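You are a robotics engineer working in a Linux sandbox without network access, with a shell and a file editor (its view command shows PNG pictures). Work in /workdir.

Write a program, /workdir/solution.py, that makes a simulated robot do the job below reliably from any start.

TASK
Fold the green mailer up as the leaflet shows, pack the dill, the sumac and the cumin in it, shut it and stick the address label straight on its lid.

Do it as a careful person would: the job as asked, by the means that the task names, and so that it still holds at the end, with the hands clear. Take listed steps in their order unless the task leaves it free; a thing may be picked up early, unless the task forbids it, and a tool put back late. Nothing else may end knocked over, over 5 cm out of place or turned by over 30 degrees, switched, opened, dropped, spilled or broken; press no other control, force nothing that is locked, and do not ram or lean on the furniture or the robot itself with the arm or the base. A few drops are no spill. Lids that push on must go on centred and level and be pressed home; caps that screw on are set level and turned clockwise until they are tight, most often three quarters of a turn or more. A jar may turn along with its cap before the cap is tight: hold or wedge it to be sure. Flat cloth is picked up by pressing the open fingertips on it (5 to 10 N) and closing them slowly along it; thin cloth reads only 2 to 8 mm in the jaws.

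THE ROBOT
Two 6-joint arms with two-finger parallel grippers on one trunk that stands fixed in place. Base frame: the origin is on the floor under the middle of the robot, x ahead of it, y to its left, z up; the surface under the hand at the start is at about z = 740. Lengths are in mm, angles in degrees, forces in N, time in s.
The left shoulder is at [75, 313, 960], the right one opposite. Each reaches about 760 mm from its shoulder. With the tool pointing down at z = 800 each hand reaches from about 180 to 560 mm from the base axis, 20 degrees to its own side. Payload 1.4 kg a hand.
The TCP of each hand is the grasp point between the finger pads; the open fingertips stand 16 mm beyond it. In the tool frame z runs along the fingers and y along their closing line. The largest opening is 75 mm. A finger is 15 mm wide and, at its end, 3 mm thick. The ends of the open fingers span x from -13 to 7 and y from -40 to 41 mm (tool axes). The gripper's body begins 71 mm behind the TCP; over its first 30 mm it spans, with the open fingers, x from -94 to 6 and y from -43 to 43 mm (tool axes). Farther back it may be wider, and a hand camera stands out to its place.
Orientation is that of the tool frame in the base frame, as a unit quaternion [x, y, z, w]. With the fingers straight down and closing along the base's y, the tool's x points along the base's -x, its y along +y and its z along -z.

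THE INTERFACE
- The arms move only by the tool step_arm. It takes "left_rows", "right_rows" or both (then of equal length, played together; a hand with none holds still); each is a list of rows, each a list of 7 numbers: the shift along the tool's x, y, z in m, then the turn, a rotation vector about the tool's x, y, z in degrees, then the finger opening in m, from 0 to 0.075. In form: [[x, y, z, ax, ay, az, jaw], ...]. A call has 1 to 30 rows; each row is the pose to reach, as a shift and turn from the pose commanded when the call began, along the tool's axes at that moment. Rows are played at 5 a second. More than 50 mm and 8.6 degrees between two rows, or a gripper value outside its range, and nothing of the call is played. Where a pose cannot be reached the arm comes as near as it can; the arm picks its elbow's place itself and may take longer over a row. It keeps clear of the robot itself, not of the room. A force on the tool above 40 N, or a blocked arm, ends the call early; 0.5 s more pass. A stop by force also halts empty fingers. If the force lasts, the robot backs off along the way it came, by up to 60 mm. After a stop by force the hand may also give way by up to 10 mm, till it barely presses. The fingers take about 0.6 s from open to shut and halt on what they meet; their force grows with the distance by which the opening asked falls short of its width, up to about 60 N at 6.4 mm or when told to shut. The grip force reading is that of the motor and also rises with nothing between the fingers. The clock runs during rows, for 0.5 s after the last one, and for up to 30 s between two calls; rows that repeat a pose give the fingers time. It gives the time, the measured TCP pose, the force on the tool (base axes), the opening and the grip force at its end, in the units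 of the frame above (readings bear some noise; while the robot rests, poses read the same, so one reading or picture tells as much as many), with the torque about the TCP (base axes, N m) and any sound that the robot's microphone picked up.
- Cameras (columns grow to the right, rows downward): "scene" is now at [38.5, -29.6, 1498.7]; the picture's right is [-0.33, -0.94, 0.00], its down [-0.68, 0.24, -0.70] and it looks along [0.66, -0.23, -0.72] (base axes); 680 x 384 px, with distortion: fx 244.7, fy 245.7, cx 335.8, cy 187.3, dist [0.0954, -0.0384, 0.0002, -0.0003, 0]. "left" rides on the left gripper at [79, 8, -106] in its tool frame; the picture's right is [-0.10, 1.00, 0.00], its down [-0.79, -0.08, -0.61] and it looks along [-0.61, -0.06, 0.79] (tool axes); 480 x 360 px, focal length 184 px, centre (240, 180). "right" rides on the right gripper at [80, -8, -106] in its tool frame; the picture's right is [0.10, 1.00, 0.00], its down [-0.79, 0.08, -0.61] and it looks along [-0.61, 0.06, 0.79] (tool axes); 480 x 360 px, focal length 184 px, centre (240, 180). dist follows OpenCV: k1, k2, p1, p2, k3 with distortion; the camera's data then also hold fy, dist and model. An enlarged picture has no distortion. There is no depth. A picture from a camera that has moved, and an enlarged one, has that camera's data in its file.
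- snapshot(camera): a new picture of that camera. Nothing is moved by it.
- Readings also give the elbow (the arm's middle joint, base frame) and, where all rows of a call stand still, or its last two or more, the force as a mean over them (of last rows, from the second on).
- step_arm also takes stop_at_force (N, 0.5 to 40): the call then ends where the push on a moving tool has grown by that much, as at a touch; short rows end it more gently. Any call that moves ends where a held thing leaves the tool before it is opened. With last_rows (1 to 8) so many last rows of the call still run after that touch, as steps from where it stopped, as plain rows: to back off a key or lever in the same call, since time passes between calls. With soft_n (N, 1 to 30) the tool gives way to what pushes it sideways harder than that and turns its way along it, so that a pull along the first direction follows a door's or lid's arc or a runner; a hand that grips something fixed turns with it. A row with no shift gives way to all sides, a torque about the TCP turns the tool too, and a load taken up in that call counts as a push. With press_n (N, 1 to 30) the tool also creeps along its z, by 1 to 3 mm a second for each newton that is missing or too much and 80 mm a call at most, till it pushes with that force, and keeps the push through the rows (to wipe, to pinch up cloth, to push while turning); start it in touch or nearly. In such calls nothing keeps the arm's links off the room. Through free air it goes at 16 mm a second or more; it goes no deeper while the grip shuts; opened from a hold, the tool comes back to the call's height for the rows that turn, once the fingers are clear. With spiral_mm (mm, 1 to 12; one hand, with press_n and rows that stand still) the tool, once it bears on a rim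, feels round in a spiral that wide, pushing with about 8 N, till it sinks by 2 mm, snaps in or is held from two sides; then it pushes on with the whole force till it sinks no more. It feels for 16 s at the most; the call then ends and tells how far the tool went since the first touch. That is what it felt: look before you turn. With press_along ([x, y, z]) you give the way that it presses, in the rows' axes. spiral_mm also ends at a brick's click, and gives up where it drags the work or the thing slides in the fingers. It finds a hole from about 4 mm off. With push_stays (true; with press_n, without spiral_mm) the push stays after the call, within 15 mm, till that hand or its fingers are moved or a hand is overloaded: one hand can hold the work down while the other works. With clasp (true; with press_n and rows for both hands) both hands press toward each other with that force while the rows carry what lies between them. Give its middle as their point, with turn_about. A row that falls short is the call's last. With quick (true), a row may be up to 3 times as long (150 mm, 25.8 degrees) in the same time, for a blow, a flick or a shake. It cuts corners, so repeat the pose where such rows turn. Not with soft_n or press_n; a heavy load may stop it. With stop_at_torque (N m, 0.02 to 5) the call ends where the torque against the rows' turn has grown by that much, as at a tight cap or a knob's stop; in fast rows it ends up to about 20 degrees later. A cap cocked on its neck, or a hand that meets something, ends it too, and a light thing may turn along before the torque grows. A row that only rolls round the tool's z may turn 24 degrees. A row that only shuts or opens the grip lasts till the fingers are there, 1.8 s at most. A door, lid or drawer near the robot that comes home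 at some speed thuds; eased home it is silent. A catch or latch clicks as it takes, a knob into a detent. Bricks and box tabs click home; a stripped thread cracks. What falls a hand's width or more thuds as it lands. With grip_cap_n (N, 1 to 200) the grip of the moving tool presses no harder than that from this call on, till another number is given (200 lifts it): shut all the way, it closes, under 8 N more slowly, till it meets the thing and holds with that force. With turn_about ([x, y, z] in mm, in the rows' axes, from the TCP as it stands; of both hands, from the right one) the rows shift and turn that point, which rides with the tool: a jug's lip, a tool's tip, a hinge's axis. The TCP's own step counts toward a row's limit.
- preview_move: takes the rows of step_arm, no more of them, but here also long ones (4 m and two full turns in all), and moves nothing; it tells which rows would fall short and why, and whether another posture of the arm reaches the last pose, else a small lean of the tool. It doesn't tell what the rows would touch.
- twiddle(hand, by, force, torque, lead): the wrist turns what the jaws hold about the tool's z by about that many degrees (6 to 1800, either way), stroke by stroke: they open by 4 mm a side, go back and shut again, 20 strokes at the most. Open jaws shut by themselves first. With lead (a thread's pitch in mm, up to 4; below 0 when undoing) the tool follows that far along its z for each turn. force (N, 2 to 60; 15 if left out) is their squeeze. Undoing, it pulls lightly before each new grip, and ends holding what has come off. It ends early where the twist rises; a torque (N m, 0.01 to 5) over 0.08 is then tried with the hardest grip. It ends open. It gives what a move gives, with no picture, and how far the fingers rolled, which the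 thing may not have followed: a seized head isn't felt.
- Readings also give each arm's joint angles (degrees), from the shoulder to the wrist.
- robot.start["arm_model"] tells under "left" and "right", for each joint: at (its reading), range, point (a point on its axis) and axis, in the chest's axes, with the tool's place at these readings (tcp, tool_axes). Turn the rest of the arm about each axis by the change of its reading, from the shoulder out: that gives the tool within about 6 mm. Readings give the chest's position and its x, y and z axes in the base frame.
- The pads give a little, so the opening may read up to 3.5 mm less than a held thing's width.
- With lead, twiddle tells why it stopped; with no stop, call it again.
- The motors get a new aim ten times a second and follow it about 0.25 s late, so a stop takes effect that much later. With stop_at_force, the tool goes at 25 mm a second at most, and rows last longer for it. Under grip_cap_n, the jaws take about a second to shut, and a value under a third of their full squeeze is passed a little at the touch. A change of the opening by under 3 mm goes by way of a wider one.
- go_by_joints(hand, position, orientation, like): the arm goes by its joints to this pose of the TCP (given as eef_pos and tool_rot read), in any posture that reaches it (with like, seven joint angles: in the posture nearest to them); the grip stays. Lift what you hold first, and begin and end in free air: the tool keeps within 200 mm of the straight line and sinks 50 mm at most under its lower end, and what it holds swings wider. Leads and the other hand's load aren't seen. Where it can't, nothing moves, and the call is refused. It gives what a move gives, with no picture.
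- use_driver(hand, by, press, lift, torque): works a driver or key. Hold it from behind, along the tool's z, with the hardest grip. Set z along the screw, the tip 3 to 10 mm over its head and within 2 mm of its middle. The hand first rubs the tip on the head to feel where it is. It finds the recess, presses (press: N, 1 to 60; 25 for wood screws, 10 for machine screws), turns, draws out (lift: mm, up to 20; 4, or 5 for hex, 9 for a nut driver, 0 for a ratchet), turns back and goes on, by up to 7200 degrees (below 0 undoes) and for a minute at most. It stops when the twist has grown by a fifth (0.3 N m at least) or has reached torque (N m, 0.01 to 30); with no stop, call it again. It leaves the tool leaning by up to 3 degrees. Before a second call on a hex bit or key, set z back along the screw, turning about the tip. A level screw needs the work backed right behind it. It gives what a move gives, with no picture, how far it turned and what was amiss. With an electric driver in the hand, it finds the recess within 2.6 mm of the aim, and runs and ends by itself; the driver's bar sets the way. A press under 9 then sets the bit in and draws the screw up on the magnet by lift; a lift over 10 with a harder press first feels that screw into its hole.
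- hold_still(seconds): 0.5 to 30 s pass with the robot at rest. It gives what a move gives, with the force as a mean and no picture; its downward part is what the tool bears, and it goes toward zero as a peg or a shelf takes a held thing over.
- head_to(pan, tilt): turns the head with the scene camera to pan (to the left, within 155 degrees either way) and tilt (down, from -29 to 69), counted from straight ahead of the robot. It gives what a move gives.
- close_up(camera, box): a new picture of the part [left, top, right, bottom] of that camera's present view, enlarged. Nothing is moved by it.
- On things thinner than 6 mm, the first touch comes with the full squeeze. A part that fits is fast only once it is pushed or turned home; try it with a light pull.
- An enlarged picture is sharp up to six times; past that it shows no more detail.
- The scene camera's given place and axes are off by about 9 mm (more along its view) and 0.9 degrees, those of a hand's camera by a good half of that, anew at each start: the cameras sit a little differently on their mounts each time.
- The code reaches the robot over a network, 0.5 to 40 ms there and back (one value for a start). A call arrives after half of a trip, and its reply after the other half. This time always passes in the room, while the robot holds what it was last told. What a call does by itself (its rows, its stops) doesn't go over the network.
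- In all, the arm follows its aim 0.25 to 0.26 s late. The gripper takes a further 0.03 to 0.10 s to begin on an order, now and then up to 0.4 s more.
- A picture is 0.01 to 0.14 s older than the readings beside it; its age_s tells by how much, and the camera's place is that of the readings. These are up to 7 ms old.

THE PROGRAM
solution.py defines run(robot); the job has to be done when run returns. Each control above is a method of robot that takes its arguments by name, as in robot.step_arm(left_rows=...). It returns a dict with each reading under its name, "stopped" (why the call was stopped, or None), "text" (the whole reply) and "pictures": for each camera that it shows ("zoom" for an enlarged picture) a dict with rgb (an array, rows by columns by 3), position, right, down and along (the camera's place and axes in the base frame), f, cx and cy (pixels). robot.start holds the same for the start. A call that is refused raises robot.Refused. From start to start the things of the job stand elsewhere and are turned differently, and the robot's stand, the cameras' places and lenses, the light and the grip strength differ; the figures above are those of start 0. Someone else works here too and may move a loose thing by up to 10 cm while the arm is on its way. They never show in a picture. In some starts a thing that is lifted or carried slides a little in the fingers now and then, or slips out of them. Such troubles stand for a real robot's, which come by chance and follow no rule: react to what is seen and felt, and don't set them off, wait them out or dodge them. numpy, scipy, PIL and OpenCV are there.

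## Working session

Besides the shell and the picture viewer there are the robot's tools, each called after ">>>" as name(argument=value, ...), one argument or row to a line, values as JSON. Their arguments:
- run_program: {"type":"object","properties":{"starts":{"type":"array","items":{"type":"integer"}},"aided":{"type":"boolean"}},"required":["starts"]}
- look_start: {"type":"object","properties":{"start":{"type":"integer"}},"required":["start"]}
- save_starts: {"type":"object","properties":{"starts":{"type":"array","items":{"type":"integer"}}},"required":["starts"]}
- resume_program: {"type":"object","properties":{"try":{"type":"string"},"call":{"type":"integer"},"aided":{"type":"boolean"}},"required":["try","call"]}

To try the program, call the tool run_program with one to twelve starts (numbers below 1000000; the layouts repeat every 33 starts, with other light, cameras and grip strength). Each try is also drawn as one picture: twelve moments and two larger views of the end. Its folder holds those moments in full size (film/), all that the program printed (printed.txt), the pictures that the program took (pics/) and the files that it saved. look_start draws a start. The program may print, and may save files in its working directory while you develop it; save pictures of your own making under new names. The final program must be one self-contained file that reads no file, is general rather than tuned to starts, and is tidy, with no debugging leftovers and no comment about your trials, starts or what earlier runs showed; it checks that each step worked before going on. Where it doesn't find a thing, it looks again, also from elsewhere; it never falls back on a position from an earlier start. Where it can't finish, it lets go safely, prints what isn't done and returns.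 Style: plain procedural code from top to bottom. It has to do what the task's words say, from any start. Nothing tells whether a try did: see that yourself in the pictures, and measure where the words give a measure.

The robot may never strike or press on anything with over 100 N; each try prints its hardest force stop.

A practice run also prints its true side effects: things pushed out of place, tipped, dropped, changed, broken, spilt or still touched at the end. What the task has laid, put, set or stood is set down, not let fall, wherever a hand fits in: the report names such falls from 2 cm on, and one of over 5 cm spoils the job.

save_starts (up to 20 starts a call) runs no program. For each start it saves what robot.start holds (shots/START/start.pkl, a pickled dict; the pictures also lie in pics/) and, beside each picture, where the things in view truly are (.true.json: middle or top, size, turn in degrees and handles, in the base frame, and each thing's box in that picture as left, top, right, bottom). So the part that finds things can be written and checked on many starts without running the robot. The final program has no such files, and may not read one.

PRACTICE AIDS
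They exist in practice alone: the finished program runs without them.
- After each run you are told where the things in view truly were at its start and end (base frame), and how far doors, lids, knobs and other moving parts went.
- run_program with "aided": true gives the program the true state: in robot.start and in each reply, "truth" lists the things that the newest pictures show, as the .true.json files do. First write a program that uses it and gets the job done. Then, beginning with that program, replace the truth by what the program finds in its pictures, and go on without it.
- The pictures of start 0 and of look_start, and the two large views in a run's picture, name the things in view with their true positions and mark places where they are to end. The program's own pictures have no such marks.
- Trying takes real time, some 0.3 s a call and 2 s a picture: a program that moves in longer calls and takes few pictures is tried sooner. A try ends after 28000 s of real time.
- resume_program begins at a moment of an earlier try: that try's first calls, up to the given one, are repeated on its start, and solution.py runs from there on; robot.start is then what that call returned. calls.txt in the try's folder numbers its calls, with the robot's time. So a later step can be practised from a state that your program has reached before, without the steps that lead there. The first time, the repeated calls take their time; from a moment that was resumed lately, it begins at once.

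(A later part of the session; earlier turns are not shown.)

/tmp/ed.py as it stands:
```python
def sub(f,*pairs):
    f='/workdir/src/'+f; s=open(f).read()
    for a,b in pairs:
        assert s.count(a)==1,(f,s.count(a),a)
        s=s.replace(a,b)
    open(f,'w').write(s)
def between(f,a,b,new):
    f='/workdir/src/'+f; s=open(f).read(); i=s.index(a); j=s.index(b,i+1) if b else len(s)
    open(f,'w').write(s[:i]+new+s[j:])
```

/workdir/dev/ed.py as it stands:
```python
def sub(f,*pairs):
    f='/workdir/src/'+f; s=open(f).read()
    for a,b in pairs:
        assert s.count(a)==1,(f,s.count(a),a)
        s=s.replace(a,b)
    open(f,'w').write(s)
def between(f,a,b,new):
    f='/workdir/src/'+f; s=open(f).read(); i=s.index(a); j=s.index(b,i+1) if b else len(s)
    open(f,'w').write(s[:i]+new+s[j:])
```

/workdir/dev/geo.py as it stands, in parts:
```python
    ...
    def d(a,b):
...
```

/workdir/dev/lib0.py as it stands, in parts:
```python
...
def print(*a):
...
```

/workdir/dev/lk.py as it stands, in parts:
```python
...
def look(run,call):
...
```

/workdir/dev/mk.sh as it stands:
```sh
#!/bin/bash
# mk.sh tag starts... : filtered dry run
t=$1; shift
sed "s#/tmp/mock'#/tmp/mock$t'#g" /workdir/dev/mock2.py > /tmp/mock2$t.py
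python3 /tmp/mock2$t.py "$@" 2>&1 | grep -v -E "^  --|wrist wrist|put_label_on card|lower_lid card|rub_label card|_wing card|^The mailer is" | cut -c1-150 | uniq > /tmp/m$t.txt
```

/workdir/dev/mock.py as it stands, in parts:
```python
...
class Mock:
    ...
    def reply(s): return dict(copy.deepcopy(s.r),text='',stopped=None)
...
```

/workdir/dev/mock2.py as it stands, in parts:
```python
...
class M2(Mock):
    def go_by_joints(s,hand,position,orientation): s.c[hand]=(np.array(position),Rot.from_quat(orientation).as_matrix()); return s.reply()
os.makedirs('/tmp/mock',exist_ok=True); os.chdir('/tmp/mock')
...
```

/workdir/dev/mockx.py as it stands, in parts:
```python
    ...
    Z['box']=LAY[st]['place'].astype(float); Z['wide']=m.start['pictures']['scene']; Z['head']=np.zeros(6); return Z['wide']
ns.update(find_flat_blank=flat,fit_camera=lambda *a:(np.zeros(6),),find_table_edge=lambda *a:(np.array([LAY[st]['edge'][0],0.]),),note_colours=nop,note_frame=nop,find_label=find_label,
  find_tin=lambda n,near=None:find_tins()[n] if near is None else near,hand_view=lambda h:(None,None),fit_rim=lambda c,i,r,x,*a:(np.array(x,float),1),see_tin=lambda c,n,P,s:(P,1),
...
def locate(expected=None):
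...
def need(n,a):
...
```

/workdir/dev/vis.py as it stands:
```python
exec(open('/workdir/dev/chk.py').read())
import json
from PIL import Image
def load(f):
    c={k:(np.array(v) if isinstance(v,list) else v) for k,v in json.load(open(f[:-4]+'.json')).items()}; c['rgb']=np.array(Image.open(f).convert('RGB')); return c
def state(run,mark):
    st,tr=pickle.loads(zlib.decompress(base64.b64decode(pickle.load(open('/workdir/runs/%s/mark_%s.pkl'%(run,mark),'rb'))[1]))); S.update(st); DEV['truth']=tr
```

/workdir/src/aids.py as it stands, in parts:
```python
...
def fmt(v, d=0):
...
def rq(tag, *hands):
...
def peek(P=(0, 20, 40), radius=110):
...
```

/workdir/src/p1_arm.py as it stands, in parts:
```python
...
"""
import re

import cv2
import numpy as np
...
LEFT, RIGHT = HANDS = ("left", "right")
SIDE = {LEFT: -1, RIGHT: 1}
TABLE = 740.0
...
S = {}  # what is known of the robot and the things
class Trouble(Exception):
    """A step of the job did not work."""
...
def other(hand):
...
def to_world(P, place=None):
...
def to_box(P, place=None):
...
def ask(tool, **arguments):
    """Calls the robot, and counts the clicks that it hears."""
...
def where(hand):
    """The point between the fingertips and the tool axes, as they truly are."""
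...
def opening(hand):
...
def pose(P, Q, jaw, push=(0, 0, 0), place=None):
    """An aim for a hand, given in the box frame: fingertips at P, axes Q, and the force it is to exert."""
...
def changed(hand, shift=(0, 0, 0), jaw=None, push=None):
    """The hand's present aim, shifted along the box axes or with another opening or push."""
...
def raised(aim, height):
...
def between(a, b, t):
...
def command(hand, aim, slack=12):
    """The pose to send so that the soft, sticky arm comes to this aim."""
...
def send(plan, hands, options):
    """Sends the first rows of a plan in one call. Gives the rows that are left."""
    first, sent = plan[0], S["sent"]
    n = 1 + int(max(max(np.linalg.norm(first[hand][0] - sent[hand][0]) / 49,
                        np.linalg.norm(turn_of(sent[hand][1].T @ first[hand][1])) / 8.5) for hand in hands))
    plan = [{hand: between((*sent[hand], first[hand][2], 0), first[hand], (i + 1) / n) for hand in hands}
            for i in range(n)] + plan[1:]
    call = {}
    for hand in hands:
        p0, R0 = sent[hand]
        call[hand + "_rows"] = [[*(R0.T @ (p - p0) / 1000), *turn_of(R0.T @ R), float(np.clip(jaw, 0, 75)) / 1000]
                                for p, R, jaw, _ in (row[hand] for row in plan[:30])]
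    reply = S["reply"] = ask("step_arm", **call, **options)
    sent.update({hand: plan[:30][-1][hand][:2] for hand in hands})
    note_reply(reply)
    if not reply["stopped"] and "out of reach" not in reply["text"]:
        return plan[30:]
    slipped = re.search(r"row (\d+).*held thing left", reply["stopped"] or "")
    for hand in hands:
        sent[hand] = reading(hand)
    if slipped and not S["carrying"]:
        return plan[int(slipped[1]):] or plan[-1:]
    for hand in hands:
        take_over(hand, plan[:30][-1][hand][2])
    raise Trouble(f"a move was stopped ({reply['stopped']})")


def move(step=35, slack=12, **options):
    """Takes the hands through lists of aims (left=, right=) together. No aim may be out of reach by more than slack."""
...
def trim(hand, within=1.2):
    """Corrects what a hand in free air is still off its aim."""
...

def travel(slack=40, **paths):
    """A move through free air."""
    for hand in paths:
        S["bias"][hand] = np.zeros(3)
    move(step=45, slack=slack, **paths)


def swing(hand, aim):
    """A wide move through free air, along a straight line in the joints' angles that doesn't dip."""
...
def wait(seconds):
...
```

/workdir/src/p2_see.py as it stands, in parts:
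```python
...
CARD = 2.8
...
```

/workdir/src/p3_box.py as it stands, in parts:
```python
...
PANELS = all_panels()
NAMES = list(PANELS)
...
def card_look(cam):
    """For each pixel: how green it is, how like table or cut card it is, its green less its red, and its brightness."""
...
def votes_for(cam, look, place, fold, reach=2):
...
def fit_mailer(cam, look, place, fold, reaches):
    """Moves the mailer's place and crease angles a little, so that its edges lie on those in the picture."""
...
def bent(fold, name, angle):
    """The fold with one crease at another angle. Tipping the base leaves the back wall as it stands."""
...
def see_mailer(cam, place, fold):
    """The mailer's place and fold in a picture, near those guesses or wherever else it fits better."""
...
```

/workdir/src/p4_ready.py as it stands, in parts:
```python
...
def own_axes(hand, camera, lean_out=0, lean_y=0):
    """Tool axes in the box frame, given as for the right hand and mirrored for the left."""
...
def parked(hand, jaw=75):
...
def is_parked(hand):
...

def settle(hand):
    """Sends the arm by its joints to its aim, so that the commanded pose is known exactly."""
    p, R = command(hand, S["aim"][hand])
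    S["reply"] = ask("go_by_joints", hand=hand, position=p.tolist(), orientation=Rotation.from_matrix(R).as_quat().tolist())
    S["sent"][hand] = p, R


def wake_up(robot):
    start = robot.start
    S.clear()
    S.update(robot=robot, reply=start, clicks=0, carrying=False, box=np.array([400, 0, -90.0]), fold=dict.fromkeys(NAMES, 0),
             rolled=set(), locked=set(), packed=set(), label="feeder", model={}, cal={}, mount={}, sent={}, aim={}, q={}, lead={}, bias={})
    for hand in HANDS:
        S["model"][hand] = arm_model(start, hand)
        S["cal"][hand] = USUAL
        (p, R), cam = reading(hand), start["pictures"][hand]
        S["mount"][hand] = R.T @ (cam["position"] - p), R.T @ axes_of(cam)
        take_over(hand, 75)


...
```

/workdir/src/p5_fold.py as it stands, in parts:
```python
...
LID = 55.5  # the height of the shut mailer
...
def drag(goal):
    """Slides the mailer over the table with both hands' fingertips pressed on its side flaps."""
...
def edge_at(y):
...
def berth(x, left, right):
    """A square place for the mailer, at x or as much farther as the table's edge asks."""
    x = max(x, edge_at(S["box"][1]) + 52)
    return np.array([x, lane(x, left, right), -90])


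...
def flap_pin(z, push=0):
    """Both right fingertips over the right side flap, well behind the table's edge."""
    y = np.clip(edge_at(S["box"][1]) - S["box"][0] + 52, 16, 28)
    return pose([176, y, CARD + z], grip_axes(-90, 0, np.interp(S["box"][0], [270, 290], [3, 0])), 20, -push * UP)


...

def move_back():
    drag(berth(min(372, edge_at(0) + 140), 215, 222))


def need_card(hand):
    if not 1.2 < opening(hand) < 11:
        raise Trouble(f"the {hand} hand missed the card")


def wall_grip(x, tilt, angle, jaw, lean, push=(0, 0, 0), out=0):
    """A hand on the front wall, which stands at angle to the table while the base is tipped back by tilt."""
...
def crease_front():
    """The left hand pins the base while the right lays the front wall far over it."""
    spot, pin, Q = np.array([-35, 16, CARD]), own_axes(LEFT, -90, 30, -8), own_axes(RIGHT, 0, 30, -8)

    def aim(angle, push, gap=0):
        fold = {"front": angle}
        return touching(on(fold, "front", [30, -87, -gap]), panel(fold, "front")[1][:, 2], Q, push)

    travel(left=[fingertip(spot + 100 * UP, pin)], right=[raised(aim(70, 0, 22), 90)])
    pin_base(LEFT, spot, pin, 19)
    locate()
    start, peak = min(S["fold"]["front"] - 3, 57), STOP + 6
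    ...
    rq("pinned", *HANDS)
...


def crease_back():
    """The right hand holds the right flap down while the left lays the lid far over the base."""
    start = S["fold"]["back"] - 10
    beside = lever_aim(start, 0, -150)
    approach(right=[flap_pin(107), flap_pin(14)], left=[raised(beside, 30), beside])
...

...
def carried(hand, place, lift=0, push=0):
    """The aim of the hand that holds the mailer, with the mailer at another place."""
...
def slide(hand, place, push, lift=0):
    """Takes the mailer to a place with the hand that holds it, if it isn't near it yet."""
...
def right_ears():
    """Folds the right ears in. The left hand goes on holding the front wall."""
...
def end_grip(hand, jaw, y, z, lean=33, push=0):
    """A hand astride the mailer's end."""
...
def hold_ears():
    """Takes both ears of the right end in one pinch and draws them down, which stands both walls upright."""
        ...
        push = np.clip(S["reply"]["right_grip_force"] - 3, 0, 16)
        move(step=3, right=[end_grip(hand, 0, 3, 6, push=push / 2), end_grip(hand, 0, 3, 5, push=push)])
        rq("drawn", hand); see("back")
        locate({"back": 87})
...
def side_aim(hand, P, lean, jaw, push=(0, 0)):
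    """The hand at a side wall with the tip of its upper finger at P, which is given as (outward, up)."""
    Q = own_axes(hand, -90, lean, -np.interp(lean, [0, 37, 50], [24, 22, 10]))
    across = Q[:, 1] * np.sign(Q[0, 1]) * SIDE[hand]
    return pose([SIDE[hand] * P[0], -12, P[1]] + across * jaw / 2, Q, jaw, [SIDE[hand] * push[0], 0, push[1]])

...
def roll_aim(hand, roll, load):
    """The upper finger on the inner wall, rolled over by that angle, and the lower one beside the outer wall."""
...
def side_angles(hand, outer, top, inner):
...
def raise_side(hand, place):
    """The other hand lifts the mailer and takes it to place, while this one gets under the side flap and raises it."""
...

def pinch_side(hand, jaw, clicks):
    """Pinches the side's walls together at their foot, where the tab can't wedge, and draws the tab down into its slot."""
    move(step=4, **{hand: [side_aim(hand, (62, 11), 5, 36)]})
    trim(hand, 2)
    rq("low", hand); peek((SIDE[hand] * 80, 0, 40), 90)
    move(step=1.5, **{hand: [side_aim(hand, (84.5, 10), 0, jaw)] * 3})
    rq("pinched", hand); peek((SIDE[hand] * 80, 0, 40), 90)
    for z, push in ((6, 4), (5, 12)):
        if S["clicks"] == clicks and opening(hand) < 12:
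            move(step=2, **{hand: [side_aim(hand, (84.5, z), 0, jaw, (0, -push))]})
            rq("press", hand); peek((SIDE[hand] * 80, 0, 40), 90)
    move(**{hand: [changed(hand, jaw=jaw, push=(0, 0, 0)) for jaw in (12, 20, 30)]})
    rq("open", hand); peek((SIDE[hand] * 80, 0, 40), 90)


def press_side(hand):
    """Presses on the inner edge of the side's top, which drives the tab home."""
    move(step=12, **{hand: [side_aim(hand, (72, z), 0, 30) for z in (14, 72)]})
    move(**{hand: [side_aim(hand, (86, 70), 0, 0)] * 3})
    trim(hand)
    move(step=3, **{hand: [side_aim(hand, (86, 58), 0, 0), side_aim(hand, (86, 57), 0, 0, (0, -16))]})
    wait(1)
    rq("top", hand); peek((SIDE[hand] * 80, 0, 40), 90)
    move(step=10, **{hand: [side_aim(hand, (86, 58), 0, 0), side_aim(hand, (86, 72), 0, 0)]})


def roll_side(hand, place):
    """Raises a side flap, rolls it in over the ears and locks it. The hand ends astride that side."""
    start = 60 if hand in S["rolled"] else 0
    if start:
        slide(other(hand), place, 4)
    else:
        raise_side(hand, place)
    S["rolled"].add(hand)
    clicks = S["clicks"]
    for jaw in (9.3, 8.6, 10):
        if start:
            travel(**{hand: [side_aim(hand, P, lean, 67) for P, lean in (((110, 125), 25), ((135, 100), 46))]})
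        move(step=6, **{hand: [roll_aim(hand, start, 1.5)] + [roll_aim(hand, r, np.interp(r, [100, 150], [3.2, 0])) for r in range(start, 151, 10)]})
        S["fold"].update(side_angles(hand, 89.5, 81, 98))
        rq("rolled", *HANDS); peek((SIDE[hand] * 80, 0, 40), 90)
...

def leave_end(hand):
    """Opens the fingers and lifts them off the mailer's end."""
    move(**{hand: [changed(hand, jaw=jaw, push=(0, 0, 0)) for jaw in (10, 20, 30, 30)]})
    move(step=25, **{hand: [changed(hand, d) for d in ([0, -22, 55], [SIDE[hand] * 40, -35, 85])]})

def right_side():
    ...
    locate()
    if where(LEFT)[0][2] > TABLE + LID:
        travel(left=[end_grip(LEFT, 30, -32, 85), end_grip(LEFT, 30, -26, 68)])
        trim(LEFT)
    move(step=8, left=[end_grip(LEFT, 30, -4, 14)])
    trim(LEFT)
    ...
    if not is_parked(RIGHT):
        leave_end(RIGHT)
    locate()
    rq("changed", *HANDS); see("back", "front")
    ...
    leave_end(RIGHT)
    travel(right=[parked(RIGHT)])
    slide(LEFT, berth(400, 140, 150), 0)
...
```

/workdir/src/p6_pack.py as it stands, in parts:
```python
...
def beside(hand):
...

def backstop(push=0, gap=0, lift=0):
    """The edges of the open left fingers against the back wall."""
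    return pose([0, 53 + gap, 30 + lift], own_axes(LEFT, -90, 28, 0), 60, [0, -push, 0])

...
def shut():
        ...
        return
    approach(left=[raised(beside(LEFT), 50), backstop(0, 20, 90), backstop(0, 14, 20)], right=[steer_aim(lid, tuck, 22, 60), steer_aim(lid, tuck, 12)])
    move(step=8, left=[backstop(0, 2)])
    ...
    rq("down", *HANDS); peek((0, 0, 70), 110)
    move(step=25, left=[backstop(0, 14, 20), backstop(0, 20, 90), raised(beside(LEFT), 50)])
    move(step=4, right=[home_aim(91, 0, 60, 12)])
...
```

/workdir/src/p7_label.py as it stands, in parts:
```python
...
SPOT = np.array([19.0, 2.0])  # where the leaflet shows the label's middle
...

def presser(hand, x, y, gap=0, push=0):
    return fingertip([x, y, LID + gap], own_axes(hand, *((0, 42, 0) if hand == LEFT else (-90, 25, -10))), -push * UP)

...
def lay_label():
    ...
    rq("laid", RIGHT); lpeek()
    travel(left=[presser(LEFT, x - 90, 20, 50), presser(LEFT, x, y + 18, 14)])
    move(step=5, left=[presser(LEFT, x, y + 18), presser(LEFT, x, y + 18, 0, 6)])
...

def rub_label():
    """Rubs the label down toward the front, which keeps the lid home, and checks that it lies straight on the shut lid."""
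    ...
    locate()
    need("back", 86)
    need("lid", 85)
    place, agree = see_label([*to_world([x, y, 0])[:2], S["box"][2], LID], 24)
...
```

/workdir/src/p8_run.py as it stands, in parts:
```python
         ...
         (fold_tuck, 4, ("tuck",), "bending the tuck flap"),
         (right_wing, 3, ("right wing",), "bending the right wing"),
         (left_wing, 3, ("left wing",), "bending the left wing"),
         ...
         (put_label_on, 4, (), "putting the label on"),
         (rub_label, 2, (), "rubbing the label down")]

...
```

```bash
cd /workdir; cp -r src /tmp/src063; cat > /tmp/e.py <<'E'
exec(open('dev/ed.py').read())
sub('p1_arm.py',
('''    if not reply["stopped"] and "out of reach" not in reply["text"]:
        return plan[30:]
''','''    short = max(map(float, re.findall(r"short by ([\\d.]+) mm", reply["text"])), default=0)
    if reply["stopped"] or short:
        S["adrift"].update(hands)
    if not reply["stopped"] and short < 13:
        return plan[30:]
'''),
('''raise Trouble(f"a move was stopped ({reply['stopped']})")''','''raise Trouble(reply["stopped"] or "an arm fell short of its aim")'''),
('''def travel(slack=40, **paths):
    """A move through free air."""
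    for hand in paths:
        S["bias"][hand] = np.zeros(3)
''','''def settle(hand):
    """Sends the arm by its joints to its aim, so that the commanded pose is known exactly, as it isn't after a stop."""
    p, R = command(hand, S["aim"][hand], 150)
    S["reply"] = ask("go_by_joints", hand=hand, position=p.tolist(), orientation=Rotation.from_matrix(R).as_quat().tolist(),
                     like=list(S["reply"][hand + "_joint angles"]))
    S["sent"][hand] = p, R
    S["adrift"].discard(hand)


def travel(slack=40, **paths):
    """A move through free air."""
    for hand in paths:
        S["bias"][hand] = np.zeros(3)
        if hand in S["adrift"] and S["aim"][hand][0][2] > TABLE + 80:
            with suppress(S["robot"].Refused):
                settle(hand)
'''),
('import re\n','import re\nfrom contextlib import suppress\n'))
between('p4_ready.py','def settle(hand):','def wake_up','')
sub('p4_ready.py',('rolled=set(), locked=set(), packed=set(), label="feeder", model={}','rolled=set(), locked=set(), packed=set(), adrift=set(), label="feeder",\n             model={}'))
sub('p5_fold.py',
('edge_at(S["box"][1]) + 52)\n    return np.array([x, lane','edge_at(S["box"][1]) + 63)\n    return np.array([x, lane'),
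('+ 52, 16, 28)','+ 52, -5, 28)'),
('''def move_back():
    drag(berth(min(372, edge_at(0) + 140), 215, 222))
''','''def move_back():
    drag(berth(min(372, edge_at(0) + 140), 215, 222))


def set_straight():
    """Slides the mailer back to its place if it has been pushed far off it."""
    place = berth(372, 215, 222)
    if (np.abs(place - S["box"]) > [35, 35, 12]).any():
        drag(place)
'''),
('''    spot, pin, Q = np.array([-35, 16, CARD])''','''    set_straight()
    spot, pin, Q = np.array([-35, 16, CARD])'''),
('''    start = S["fold"]["back"] - 10
    beside''','''    set_straight()
    start = S["fold"]["back"] - 10
    beside'''),
('''        move(step=3, right=[end_grip(hand, 0, 3, 6, push=push / 2), end_grip(hand, 0, 3, 5, push=push)])
''','''        with suppress(Trouble):
            move(step=3, stop_at_force=27, right=[end_grip(hand, 0, 3, 6, push=push / 2), end_grip(hand, 0, 3, 5, push=push)])
'''),
('''    Q = own_axes(hand, -90, lean, -np.interp(lean, [0, 37, 50], [24, 22, 10]))
''','''    Q = own_axes(hand, -90, lean, -np.interp(lean, [25, 37, 50], [32, 26, 11]))
'''),
('return pose([SIDE[hand] * P[0], -12, P[1]] + across * jaw / 2, Q,','y = np.interp(lean, [25, 45], [-5, -12])\n    return pose([SIDE[hand] * P[0], y, P[1]] + across * jaw / 2, Q,'),
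)
between('p5_fold.py','def pinch_side(','def leave_end(','''def pinch_side(hand, jaw, clicks):
    """Pinches the side's walls together at their foot, where the tab can't wedge, and draws the tab down into its slot."""
    move(step=4, **{hand: [side_aim(hand, (62, 11), 5, 36)]})
    trim(hand, 2)
    rq("low", hand); peek((SIDE[hand] * 80, 0, 40), 90)
    move(step=1.5, **{hand: [side_aim(hand, (84.5, 10), 0, jaw)] * 3})
    rq("pinched", hand); peek((SIDE[hand] * 80, 0, 40), 90)
    if opening(hand) < 14:
        felt = to_box(where(hand)[0])[0] - SIDE[hand] * 89.3
        S["box"] = np.r_[to_world([np.clip(felt, -6, 6), 0, 0])[:2], S["box"][2]]
    for z, push in ((6, 4), (5, 12)):
        if S["clicks"] == clicks and opening(hand) < 14:
            move(step=2, **{hand: [side_aim(hand, (84.5, z), 0, jaw, (0, -push))]})
            rq("press", hand); peek((SIDE[hand] * 80, 0, 40), 90)
    move(**{hand: [changed(hand, jaw=jaw, push=(0, 0, 0)) for jaw in (14, 20, 30)]})
    rq("open", hand); peek((SIDE[hand] * 80, 0, 40), 90)


def press_side(hand):
    """Presses on the side's top, which drives the tab home."""
    move(step=12, **{hand: [side_aim(hand, (74, z), 0, 30) for z in (14, 72)]})
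    move(**{hand: [side_aim(hand, (88.5, 70), 0, 0)] * 3})
    trim(hand)
    move(step=3, **{hand: [side_aim(hand, (88.5, 59), 0, 0), side_aim(hand, (88.5, 58), 0, 0, (0, -15))]})
    wait(1)
    rq("top", hand); peek((SIDE[hand] * 80, 0, 40), 90)
    move(step=10, **{hand: [side_aim(hand, (88.5, 59), 0, 0), side_aim(hand, (88.5, 72), 0, 0)]})


def roll_side(hand, place):
    """Raises a side flap, rolls it in over the ears and locks it."""
    holder, clicks, start = other(hand), S["clicks"], 60 if hand in S["rolled"] else 0
    level = carried(holder, place, 0, 4)
    if start:
        slide(holder, place, 4)
        level = S["aim"][holder]
    else:
        raise_side(hand, place)
    S["rolled"].add(hand)
    for jaw in (9.3, 8.6, 10):
        if start:
            travel(**{hand: [side_aim(hand, P, lean, 67) for P, lean in (((110, 125), 25), ((135, 100), 46))]})
        move(step=6, **{hand: [roll_aim(hand, start, 1.5)] + [roll_aim(hand, r, np.interp(r, [100, 150], [3.2, 0])) for r in range(start, 151, 10)]})
        move(**{holder: [level]})
        S["fold"].update(side_angles(hand, 89.5, 81, 98))
        rq("rolled", *HANDS); peek((SIDE[hand] * 80, 0, 40), 90)
        pinch_side(hand, jaw, clicks)
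        if S["clicks"] == clicks:
            press_side(hand)
        if S["clicks"] > clicks:
            break
        start = 60
    leave_end(hand)
    if S["clicks"] == clicks:
        S["fold"].update(side_angles(hand, 52, 56, 58))
        locate(side_angles(hand, 89.5, 81, 98))
        need(f"{hand} inner", 80)
        print(f"The {hand} side stays rolled in, but no click was heard.")
    S["fold"].update(side_angles(hand, 89.5, 81, 98), **{f"{hand} {wall} ear": 89.4 for wall in ("front", "back")})
    S["locked"].add(hand)


def left_side():
    if LEFT in S["locked"]:
        return
    if is_parked(LEFT):
        right_ears()
    hold_ears()
    roll_side(LEFT, S["box"])


''')
sub('p5_fold.py',
('''changed(hand, jaw=jaw, push=(0, 0, 0)) for jaw in (10, 20, 30, 30)]})
    move(step=25, **{hand: [changed(hand, d) for d in ([0, -22, 55], [SIDE[hand] * 40, -35, 85])]})''',
'''changed(hand, jaw=max(jaw, opening(hand)), push=(0, 0, 0)) for jaw in (10, 20, 30, 30)]})
    move(step=25, **{hand: [end_grip(hand, 30, -27, 70), pose([SIDE[hand] * 130, -40, 100], S_AXES, 30)]})'''.replace('S_AXES','own_axes(hand, -90, 0, -33)')),
('''    if where(LEFT)[0][2] > TABLE + LID:
        travel(left=[end_grip(LEFT, 30, -32, 85), end_grip(LEFT, 30, -26, 68)])
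        trim(LEFT)
''','''    travel(left=[end_grip(LEFT, 30, -32, 85), end_grip(LEFT, 30, -26, 68)])
    trim(LEFT)
'''),
('''    leave_end(RIGHT)
    travel(right=[parked(RIGHT)])''','''    travel(right=[parked(RIGHT)])'''))
between('p7_label.py','def rub_label(','    need("back", 86)','''def press_label():
    """Presses the label down all over, and checks that it lies straight on the shut lid."""
    x, y = SPOT
    swing(RIGHT, parked(RIGHT))
    locate()
    travel(left=[presser(LEFT, x - 40, y, 30), presser(LEFT, x, y + 31, 10)])
    trim(LEFT)
    for dx, way in ((0, 1), (-17, -1), (17, 1)):
        dabs = [(dy, gap, push) for dy in np.linspace(31, -31, 10) * way for gap, push in ((7, 0), (0, 0), (0, 6), (0, 6), (0, 0), (7, 0))]
        move(step=8, left=[presser(LEFT, x + dx, y + dy, gap, push) for dy, gap, push in dabs])
        rq("rubbed", *HANDS)
    travel(left=[presser(LEFT, -60, 0, 50), parked(LEFT)])
    locate()
''')
sub('p7_label.py',('''    need("back", 86)
    need("lid", 85)''','''    need("lid", 70)'''),
('''own_axes(hand, *((0, 42, 0) if hand == LEFT else (-90, 25, -10)))''','''own_axes(LEFT, 0, 42, 0)'''))
sub('p8_run.py',('(rub_label, 2, (), "rubbing the label down")','(press_label, 2, (), "pressing the label down")'))
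import re
s=open('src/p7_label.py').read(); s=s.replace('presser(LEFT, ','presser(').replace('def presser(hand, ','def presser('); open('src/p7_label.py','w').write(s)
E
python3 /tmp/e.py; sed -i 's/rub_label/press_label/' dev/mk.sh; grep -n "rub_label" dev/*.py | head; sed -i "s/np.array(\[LAY\[st\]\['edge'\]\[0\],0.\])/np.array([LAY[st]['edge'][0]+float(os.environ.get('EDGE',0)),0.])/" dev/mockx.py; sed -i 's/def go_by_joints(s,hand,position,orientation)/def go_by_joints(s,hand,position,orientation,like=None)/' dev/mock2.py; python3 dev/build.py all; (EDGE=18 dev/mk.sh a 13 15 29 9 &  dev/mk.sh b 7 3 10 2 12; wait); cat /tmp/ma.txt /tmp/mb.txt
```

```text
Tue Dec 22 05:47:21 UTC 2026
START 13
Trouble in shut: a pose is out of the left arm's reach.
Not done: shutting the lid, putting the label on, pressing the label down.
calls 216 clock 498
UNREACH left [  0.  73. 120.] [22.1 78.1 15.  82.7 64.2 25.1] 46.0
UNREACH right [231.6 -82.1 265.3] [-11.1  22.   86.5  86.   36.7 -22.5] 3.8
UNREACH left [  0.  73. 120.] [22.1 78.1 15.  82.7 64.2 25.1] 46.0
START 15
Trouble in shut: a pose is out of the left arm's reach.
Not done: shutting the lid, putting the label on, pressing the label down.
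calls 283 clock 621
UNREACH left [  0.  73. 120.] [22.3 75.7 15.  80.3 64.3 25. ] 17.0
UNREACH left [ -0.  73. 120.] [22.3 75.7 15.  80.3 64.3 25. ] 17.0
UNREACH left [  0.  73. 120.] [22.3 75.7 15.  80.3 64.3 25. ] 17.0
UNREACH left [ -0.  73. 120.] [22.3 75.7 15.  80.3 64.3 25. ] 17.0
UNREACH left [  0.  73. 120.] [22.3 75.7 15.  80.3 64.3 25. ] 17.0
UNREACH left [ -0.  73. 120.] [22.3 75.7 15.  80.3 64.3 25. ] 17.0
UNREACH left [  0.  73. 120.] [22.3 75.7 15.  80.3 64.3 25. ] 17.0
UNREACH left [ -0.  73. 120.] [22.3 75.7 15.  80.3 64.3 25. ] 17.0
START 29
call 31 raise_lid OBST 7 finp cumin row 18/19
call 33 raise_lid OBST 7 body cumin row 0/4
Trouble in shut: a pose is out of the left arm's reach.
Not done: shutting the lid, putting the label on, pressing the label down.
calls 216 clock 493
UNREACH left [ -0.  73. 120.] [25.3 78.  15.  81.  64.9 28.5] 44.6
UNREACH right [203.7 -71.4 257.4] [-12.3  24.7  87.8  86.   33.8 -23. ] 7.5
UNREACH right [215.7 -76.2 268.3] [-14.4  24.9  85.   86.   34.6 -26.4] 30.8
UNREACH right [226.4 -74.4 266.5] [-15.2  23.6  84.5  86.   37.  -28.7] 26.2
UNREACH right [237.  -72.6 264.7] [-16.   22.2  84.3  86.   39.3 -31. ] 20.1
UNREACH right [247.7 -70.7 262.8] [-16.7  20.6  84.6  86.   41.5 -33.4] 12.7
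UNREACH right [261.7 -78.7 260.1] [-17.8  18.6  85.5  86.   45.  -37. ] 13.8
UNREACH right [275.8 -86.7 257.4] [-18.9  16.5  86.8  86.   48.4 -40.5] 12.7
START 9
calls 258 clock 618
START 7
call 64 crease_back OBST 8 body feeder row 7/8
call 68 crease_back OBST 9 body feeder row 0/13
call 88 right_ears OBST 8 body feeder row 17/19
call 89 right_ears OBST 8 body feeder row 3/17
calls 264 clock 634
START 3
call 33 raise_lid right body 8 bodyc row 17
call 34 raise_lid right body 9 bodyc row 3
call 36 raise_lid right body 7 bodyc row 4
call 38 raise_lid right body -2 yawm row 9
call 41 raise_lid right body 1 yawm row 0
call 65 crease_back OBST 5 body feeder row 7/8
call 69 crease_back OBST 6 body feeder row 0/13
call 130 right_side OBST 6 body feeder row 10/11
call 239 put_label_on OBST 8 cam feeder row 6/8
calls 268 clock 648
START 10
calls 262 clock 636
START 2
call 62 crease_back OBST 8 body feeder row 7/8
call 66 crease_back OBST 9 body feeder row 0/13
calls 262 clock 634
START 12
call 62 crease_back OBST 6 body feeder row 7/8
call 66 crease_back OBST 7 body feeder row 0/13
call 186 right_wing OBST 3 cam feeder row 5/7
call 187 right_wing OBST 7 cam feeder row 0/4
call 193 right_wing OBST 5 cam feeder row 0/8
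calls 262 clock 635
```

```bash
cd /workdir; cat > /tmp/e.py <<'E'
exec(open('dev/ed.py').read())
sub('p6_pack.py',
('def backstop(push=0, gap=0, lift=0):','def backstop(push=0, gap=0, lift=0, x=0):'),
('pose([0, 53 + gap, 30 + lift]','pose([x, 53 + gap, 30 + lift]'),
('left=[raised(beside(LEFT), 50), backstop(0, 20, 90), backstop(0, 14, 20)], right','left=[backstop(0, -40, 80, -190), backstop(0, 18, 30, -150), backstop(0, 14, 12)], right'),
('left=[backstop(0, 14, 20), backstop(0, 20, 90), raised(beside(LEFT), 50)])','left=[backstop(0, 14, 12), backstop(0, 18, 30, -150), backstop(0, -40, 80, -190)])'))
E
python3 /tmp/e.py; python3 dev/build.py all; (EDGE=18 dev/mk.sh a 13 15 29 &  dev/mk.sh b 13 24 18 20; wait); cat /tmp/ma.txt /tmp/mb.txt
```

```text
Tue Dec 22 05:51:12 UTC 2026
START 13
calls 260 clock 627
START 15
calls 262 clock 630
START 29
call 31 raise_lid OBST 7 finp cumin row 18/19
call 33 raise_lid OBST 7 body cumin row 0/4
calls 260 clock 623
START 13
calls 260 clock 627
START 24
call 38 raise_lid right body 3 yawm row 9
call 41 raise_lid right body 6 yawm row 0
call 122 left_side left body 6 camc row 4
call 127 right_side right body 7 camc row 4
calls 264 clock 632
START 18
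calls 260 clock 625
START 20
call 121 left_side left body 6 camc row 4
call 126 right_side right body 7 camc row 4
call 164 pack hands (8.7, 'Lbody', 'table') row 5
call 165 pack hands (8.6, 'Lbody', 'table') row 0
call 166 pack hands (8.6, 'Lbody', 'table') row 0
calls 266 clock 642
```

```bash
cd /workdir; sed -i 's/pose(\[SIDE\[hand\] \* 130, -40, 100\]/pose([SIDE[hand] * 130, -25, 100]/; s/end_grip(hand, 30, -27, 70), pose/end_grip(hand, 30, -25, 70), pose/' src/p5_fold.py; sed -i 's/end_grip(LEFT, 30, -32, 85), end_grip(LEFT, 30, -26, 68)/end_grip(LEFT, 30, -28, 85), end_grip(LEFT, 30, -26, 68)/' src/p5_fold.py; python3 dev/build.py all; cat dev/lk.py; python3 dev/lk.py 063 35 1 427; sed -n 95,226p src/p3_box.py
```

```text
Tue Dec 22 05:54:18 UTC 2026
"""lk.py RUN START cols call... : overlay of the logged looks (first at or after each call)"""
exec(open('/workdir/dev/vis.py').read())
import os
def draw(cam,place,fold):
    look=card_look(cam); o,P,uv,n,col=visible_edges(cam,place,fold); off,v=find_edges(look,uv,n,col,2)
    im=cv2.resize(cam['rgb'][...,::-1],None,fx=1.5,fy=1.5,interpolation=cv2.INTER_CUBIC)
    for p,k,cc in zip(uv*1.5,v,col): cv2.circle(im,(int(p[0]),int(p[1])),2,{1:(0,255,0) if cc else (255,255,0),0:(255,0,255),-1:(0,0,255)}[k],-1)
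    return im
def zooms(run):
    d='/workdir/runs/%s/'%run
    calls=[int(l.split()[0]) for l in open(d+'calls.txt') if 'close_up' in l]
    return dict(zip(calls,sorted(glob.glob(d+'pics/*_zoom.png'),key=lambda f:int(os.path.basename(f).split('_')[0]))))
def look(run,call):
    state(run,'survey'); d='/workdir/runs/%s/'%run
    f=next(f for f in sorted(glob.glob(d+'l_*.pkl')) if int(f[-8:-4])>=call); L=pickle.load(open(f,'rb'))
    S['play']={n:6 if n in L['free'] else .3 if n=='base' else 1.2 for n in NAMES}
    return shifted(load(zooms(run)[L['call']]),S['head']),L
if __name__=='__main__':
    run='%s_start%s'%(sys.argv[1],sys.argv[2]); cols=int(sys.argv[3]); ims=[]
    for c in sys.argv[4:]:
        cam,L=look(run,int(c)); ims.append(cv2.resize(draw(cam,L['place'],L['seen']),(1400//cols,790//cols),interpolation=cv2.INTER_AREA))
        print(L['call'],fmt(L['place']),{k:round(v) for k,v in L['seen'].items() if abs(v)>3})
    ims+=[ims[0]*0]*(-len(ims)%cols); cv2.imwrite('/tmp/a.png',np.vstack([np.hstack(ims[i:i+cols]) for i in range(0,len(ims),cols)]))
427 [396 108 -92] {'front': 88, 'back': 91, 'tuck': 71, 'left front ear': 89, 'left back ear': 89, 'left outer': 90, 'left top': 81, 'left inner': 98, 'right front ear': 89, 'right back ear': 89, 'right outer': 89, 'right top': 81, 'right inner': 98}
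def card_look(cam):
    """For each pixel: how green it is, how like table or cut card it is, its green less its red, and its brightness."""
    rgb = cv2.GaussianBlur(cam["rgb"].astype(np.float32), (0, 0), 0.7)
    table, card, warm, bright = S["colours"]
    green = (greenness(rgb) - table) / (card - table) > 0.62
    brown = (warmth(rgb) > 0.62 * warm) & (rgb[..., 0] > 0.38 * bright) & ~green
    brown = cv2.dilate(brown.astype(np.uint8), np.ones((5, 5))) & ~green
    return np.dstack([green, brown, rgb[..., 1] - rgb[..., 0], np.log(rgb[..., 1] + 8)]).astype(np.float32)


def panel_poses(place, fold):
    """The shifts and turns of all panels in the base frame."""
    poses = {None: frame(place)}
    for name, part in PANELS.items():
        (p, R), Q = poses[part["parent"]], turn(*part["axis"] * fold.get(name, 0))
        poses[name] = p + R @ (part["hinge"] - Q @ part["hinge"]), R @ Q
    return [np.array(column) for column in zip(*(poses[name] for name in NAMES))]


def visible_edges(cam, place, fold):
    """The edge points that should show in a picture.

    Gives their panels, their places and pixels, the edge's normals in the picture, and whether the edge should
    show by its colour (against the table, or as a cut) or only by the shade behind it.
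    """
    shifts, turns = panel_poses(place, fold)
    eye = np.einsum("kji,kj->ki", turns, cam["position"] - shifts)
    flat = EDGE + OUTWARD * 0.8 * ~IS_CUT[:, None] + UP * CARD * (eye[OWNER, 2:] > CARD / 2)
    P = shifts[OWNER] + np.einsum("nij,nj->ni", turns[OWNER], flat)
    out, along = (np.einsum("nij,nj->ni", turns[OWNER], v) for v in (OUTWARD, np.cross(UP, OUTWARD)))
    ray = P - cam["position"]
    view = ray / np.linalg.norm(ray, axis=1)[:, None]
    side = np.cross(view, along)
    across = np.linalg.norm(side, axis=1)
    side *= (np.sign((side * out).sum(1)) / (across + 1e-9))[:, None]
    rays = np.einsum("kji,snj->ksni", turns, ray + np.array([-0.4, -2.5, 3.0])[:, None, None] * side, optimize=True)
    far = (CARD / 2 - eye[:, 2, None, None]) / (rays[..., 2] + 1e-9)
    hit = panel_at(eye[:, None, None] + far[..., None] * rays) == np.arange(len(NAMES))[:, None, None]
    hidden = (hit[:, 0] & (far[:, 0] < 0.998) & (np.arange(len(NAMES))[:, None] != OWNER)).any(0)
    coloured = ~hit[:, 2].any(0) | IS_CUT & ((out * view).sum(1) < -0.55)
    shaded = IS_CUT & ((out * view).sum(1) > -0.1) & ~(hit[:, 2] & (far[:, 2] < 1.02)).any(0)
    uv = project(cam, P)
    normal = project(cam, P + side) - uv
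    keep = ~hidden & hit[:, 1].any(0) & (coloured | shaded) & (across > 0.35)
    keep &= (uv > 5).all(1) & (uv < np.array(cam["rgb"].shape[1::-1]) - 5).all(1)
    return OWNER[keep], P[keep], uv[keep], (normal / np.linalg.norm(normal, axis=1)[:, None])[keep], coloured[keep]


def find_edges(look, uv, normal, coloured, reach):
    """How far outward of each pixel the card's edge lies, within reach, and a vote for each point.

    The vote is 1 where an edge was found, -1 where there plainly is none, and 0 where something hides it.
    """
    s = np.arange(-reach - 3, reach + 3.1, 0.5)
    green, brown, tint, light = np.moveaxis(sample(look, uv[:, None] + s[None, :, None] * normal[:, None]), 2, 0)
    by_colour = (tint[:, 4:-8] - tint[:, 8:-4]) * (green[:, 1:-11] > 0.5) * (brown[:, 11:-1] > 0.5)
    by_shade = 30 * (light[:, 4:-8] - light[:, 8:-4]) * (green[:, 1:-11] > 0.5) * (green[:, 11:-1] > 0.5)
    step = np.where(coloured[:, None], by_colour, by_shade)
    peak = (step > 6) & (step >= cv2.dilate(step, np.ones((1, 7))))
    offset = s[6:-6][np.where(peak, np.abs(s[6:-6]), 99).argmin(1)]
    near = np.abs(s) <= 5
    plain = coloured & ((green[:, near].mean(1) > 0.9) | (brown[:, near].mean(1) > 0.9))
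    return offset, np.where(peak.any(1), 1, -1 * plain)


def votes_for(cam, look, place, fold, reach=2):
    owner, _, uv, normal, coloured = visible_edges(cam, place, fold)
    return owner, find_edges(look, uv, normal, coloured, reach)[1] if len(owner) else owner


def fit_mailer(cam, look, place, fold, reaches):
    """Moves the mailer's place and crease angles a little, so that its edges lie on those in the picture."""
    spread = np.array([30, 30, 15] + [S["play"][name] for name in NAMES], float)
    spread[3] = spread[3] if fold["base"] > 7 else 0.01
    x = guess = np.r_[place, [fold.get(name, 0) for name in NAMES]]
    for reach in reaches:
        place, fold = x[:3], dict(zip(NAMES, x[3:]))
        owner, P, uv, normal, coloured = visible_edges(cam, place, fold)
        if len(owner) < 10:
            break
        offset, vote = find_edges(look, uv, normal, coloured, reach)
        shifts, turns = panel_poses(place, fold)
        ways = [np.tile(e, (len(P), 1)) for e in np.eye(3)[:2]] + [np.cross(UP, P - frame(place)[0]) / 57.3]
        ways += [np.cross(R @ part["axis"], P - p - R @ part["hinge"]) / 57.3 * HANGS_ON[k, owner, None]
                 for k, (part, p, R) in enumerate(zip(PANELS.values(), shifts, turns))]
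        J = ((project(cam, P + np.array(ways)) - uv) * normal).sum(2).T
        change = np.zeros(len(x))
        for scale in max(0.8, reach / 4) * np.array([3, 2, 1, 1]):
            weight = (vote > 0) / (scale ** 2 + (offset - J @ change) ** 2) ** 2 * scale ** 2 / 4
            change = np.linalg.solve(J.T * weight @ J + np.diag(spread ** -2.0), J.T @ (weight * offset) + (guess - x) / spread ** 2)
        x = x + change
        x[3:5] = np.clip(x[3:5], [0, -10], [60, 96])
    return x[:3], dict(zip(NAMES, x[3:]))


def match_mailer(cam, look, place, fold):
    """The place at which the mailer's shadow shape covers the most green and the least table in the picture."""
    scale = 5 * cam["f"] / np.linalg.norm(to_world([0, 0, 0], place) - cam["position"])
    evidence = cv2.resize(look[..., 0] - look[..., 1], None, fx=1 / scale, fy=1 / scale, interpolation=cv2.INTER_AREA)
    evidence, best = cv2.copyMakeBorder(evidence, *[60] * 4, cv2.BORDER_CONSTANT), (-np.inf,)
    for yaw in place[2] + np.arange(-30, 31, 5):
        middle, shape = project(cam, to_world([0, 0, 0], place)), np.zeros((121, 121), np.float32)
        for part, p, R in zip(PANELS.values(), *panel_poses([*place[:2], yaw], fold)):
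            corners = (project(cam, p + part["corners"] @ R.T) - middle) / scale + 60
            cv2.fillPoly(shape, [np.round(corners * 16).astype(np.int32)], 1, shift=4)
        shape = cv2.erode(shape, np.ones((2, 2)))
        _, score, _, pixel = cv2.minMaxLoc(cv2.matchTemplate(evidence, shape, cv2.TM_CCORR))
        best = max(best, (score, yaw, pixel))
    goal = np.array(best[2]) * scale
    return np.r_[least_squares(lambda x: project(cam, [*x, TABLE]) - goal, place[:2], x_scale=100).x, best[1]]


def bent(fold, name, angle):
    """The fold with one crease at another angle. Tipping the base leaves the back wall as it stands."""
    more = {"back": fold["back"] + angle - fold["base"]} if name == "base" else {}
    return {**fold, **more, name: angle}


def track_mailer(cam, look, place, fold):
    """Fits the mailer, and tries other angles for each crease whose panels the picture contradicts."""
    place, fold = fit_mailer(cam, look, place, fold, (16, 8, 4, 3))
    for k, name in 2 * list(enumerate(NAMES)):
        owner, vote = votes_for(cam, look, place, fold)
        own = vote[~HANGS_ON[NAMES.index("back"), owner] if name == "base" else HANGS_ON[k, owner]]
        if S["play"][name] < 2 or (own < 0).sum() < max(3, 0.2 * (own != 0).sum()):
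            continue
        angles = np.arange(*PANELS[name]["span"], 2 if name in ("base", "back", "lid") else 4)
        scores = [votes_for(cam, look, place, bent(fold, name, a), 4)[1].sum() - abs(a - fold[name]) / 50 for a in angles]
        other_fit = fit_mailer(cam, look, place, bent(fold, name, angles[np.argmax(scores)]), (10, 5, 3))
        if votes_for(cam, look, *other_fit)[1].sum() > vote.sum() + 2:
            place, fold = other_fit
    vote = votes_for(cam, look, place, fold)[1]
```

View /tmp/a.png

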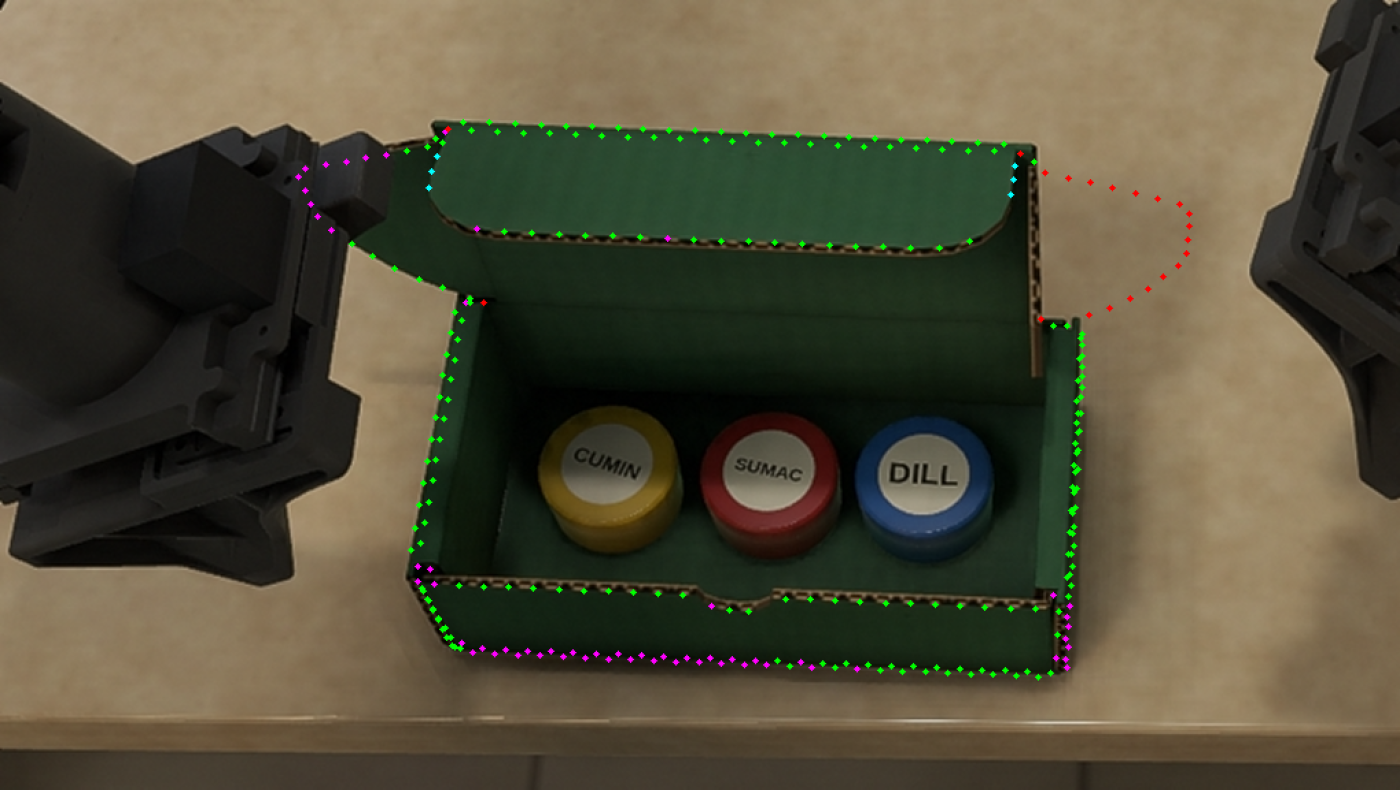

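```bash
cd /workdir; cat > /tmp/t1.py <<'E'
__name__='x'
exec(open('/workdir/dev/lk.py').read())
cam,L=look('063_start35',427); lk=card_look(cam)
print(L['free'],fmt(L['box']),{k:round(v) for k,v in L['fold'].items()})
for a in (0,40,60,70,78,82,86,90,94,100,110):
    f=dict(L['seen'],**{'right wing':a}); o,v=votes_for(cam,lk,L['place'],f); k=NAMES.index('right wing')
    print(a,v.sum(),(v<0).sum(),'own',(v[o==k]>0).sum(),(v[o==k]<0).sum())
for g in (dict(L['fold'],**{'right wing':86}),L['fold']):
    r=see_mailer(cam,L['box'],g); print(r[:3],{k:round(v) for k,v in r[3].items() if k in L['free']})
print(PANELS['right wing']['span'])
E
python3 /tmp/t1.py
```

```text
['front', 'back', 'lid', 'right wing'] [397 108 -92] {'base': 0, 'front': 88, 'back': 91, 'lid': -1, 'tuck': 72, 'left front ear': 89, 'left back ear': 89, 'left outer': 90, 'left top': 81, 'left inner': 98, 'left wing': 0, 'right front ear': 89, 'right back ear': 89, 'right outer': 90, 'right top': 81, 'right inner': 98, 'right wing': 0}
0 184 21 own 0 17
40 182 20 own 0 16
60 184 15 own 1 10
70 192 12 own 5 6
78 189 16 own 1 6
82 200 8 own 3 4
86 179 26 own 0 11
90 179 26 own 0 11
94 179 26 own 0 11
100 176 29 own 0 14
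110 175 30 own 0 15
(np.int64(158), np.int64(35), array([396.3, 108.4, -92.3])) {'front': 88, 'back': 91, 'lid': -1, 'right wing': 86}
(np.int64(184), np.int64(21), array([395.5, 108.2, -92.3])) {'front': 88, 'back': 91, 'lid': -1, 'right wing': 0}
(-45, 120)
```

```bash
cd /workdir; cat > /tmp/e.py <<'E'
exec(open('dev/ed.py').read())
sub('p3_box.py',
('''        other_fit = fit_mailer(cam, look, place, bent(fold, name, angles[np.argmax(scores)]), (10, 5, 3))
        if votes_for(cam, look, *other_fit)[1].sum() > vote.sum() + 2:
            place, fold = other_fit
''','''        rough = place, bent(fold, name, angles[np.argmax(scores)])
        fits = [(place, fold), fit_mailer(cam, look, *rough, (10, 5, 3)), rough]
        place, fold = fits[np.argmax([votes_for(cam, look, *fit)[1].sum() - odds for fit, odds in zip(fits, (0, 2, 8))])]
'''))
E
python3 /tmp/e.py; python3 dev/build.py all; python3 /tmp/t1.py | tail -3
```

```text
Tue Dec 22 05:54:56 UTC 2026
(np.int64(181), np.int64(16), array([396.3, 108.4, -92.3])) {'front': 88, 'back': 91, 'lid': -1, 'right wing': 83}
(np.int64(200), np.int64(8), array([395.5, 108.2, -92.3])) {'front': 88, 'back': 90, 'lid': -1, 'right wing': 83}
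(-45, 120)
```

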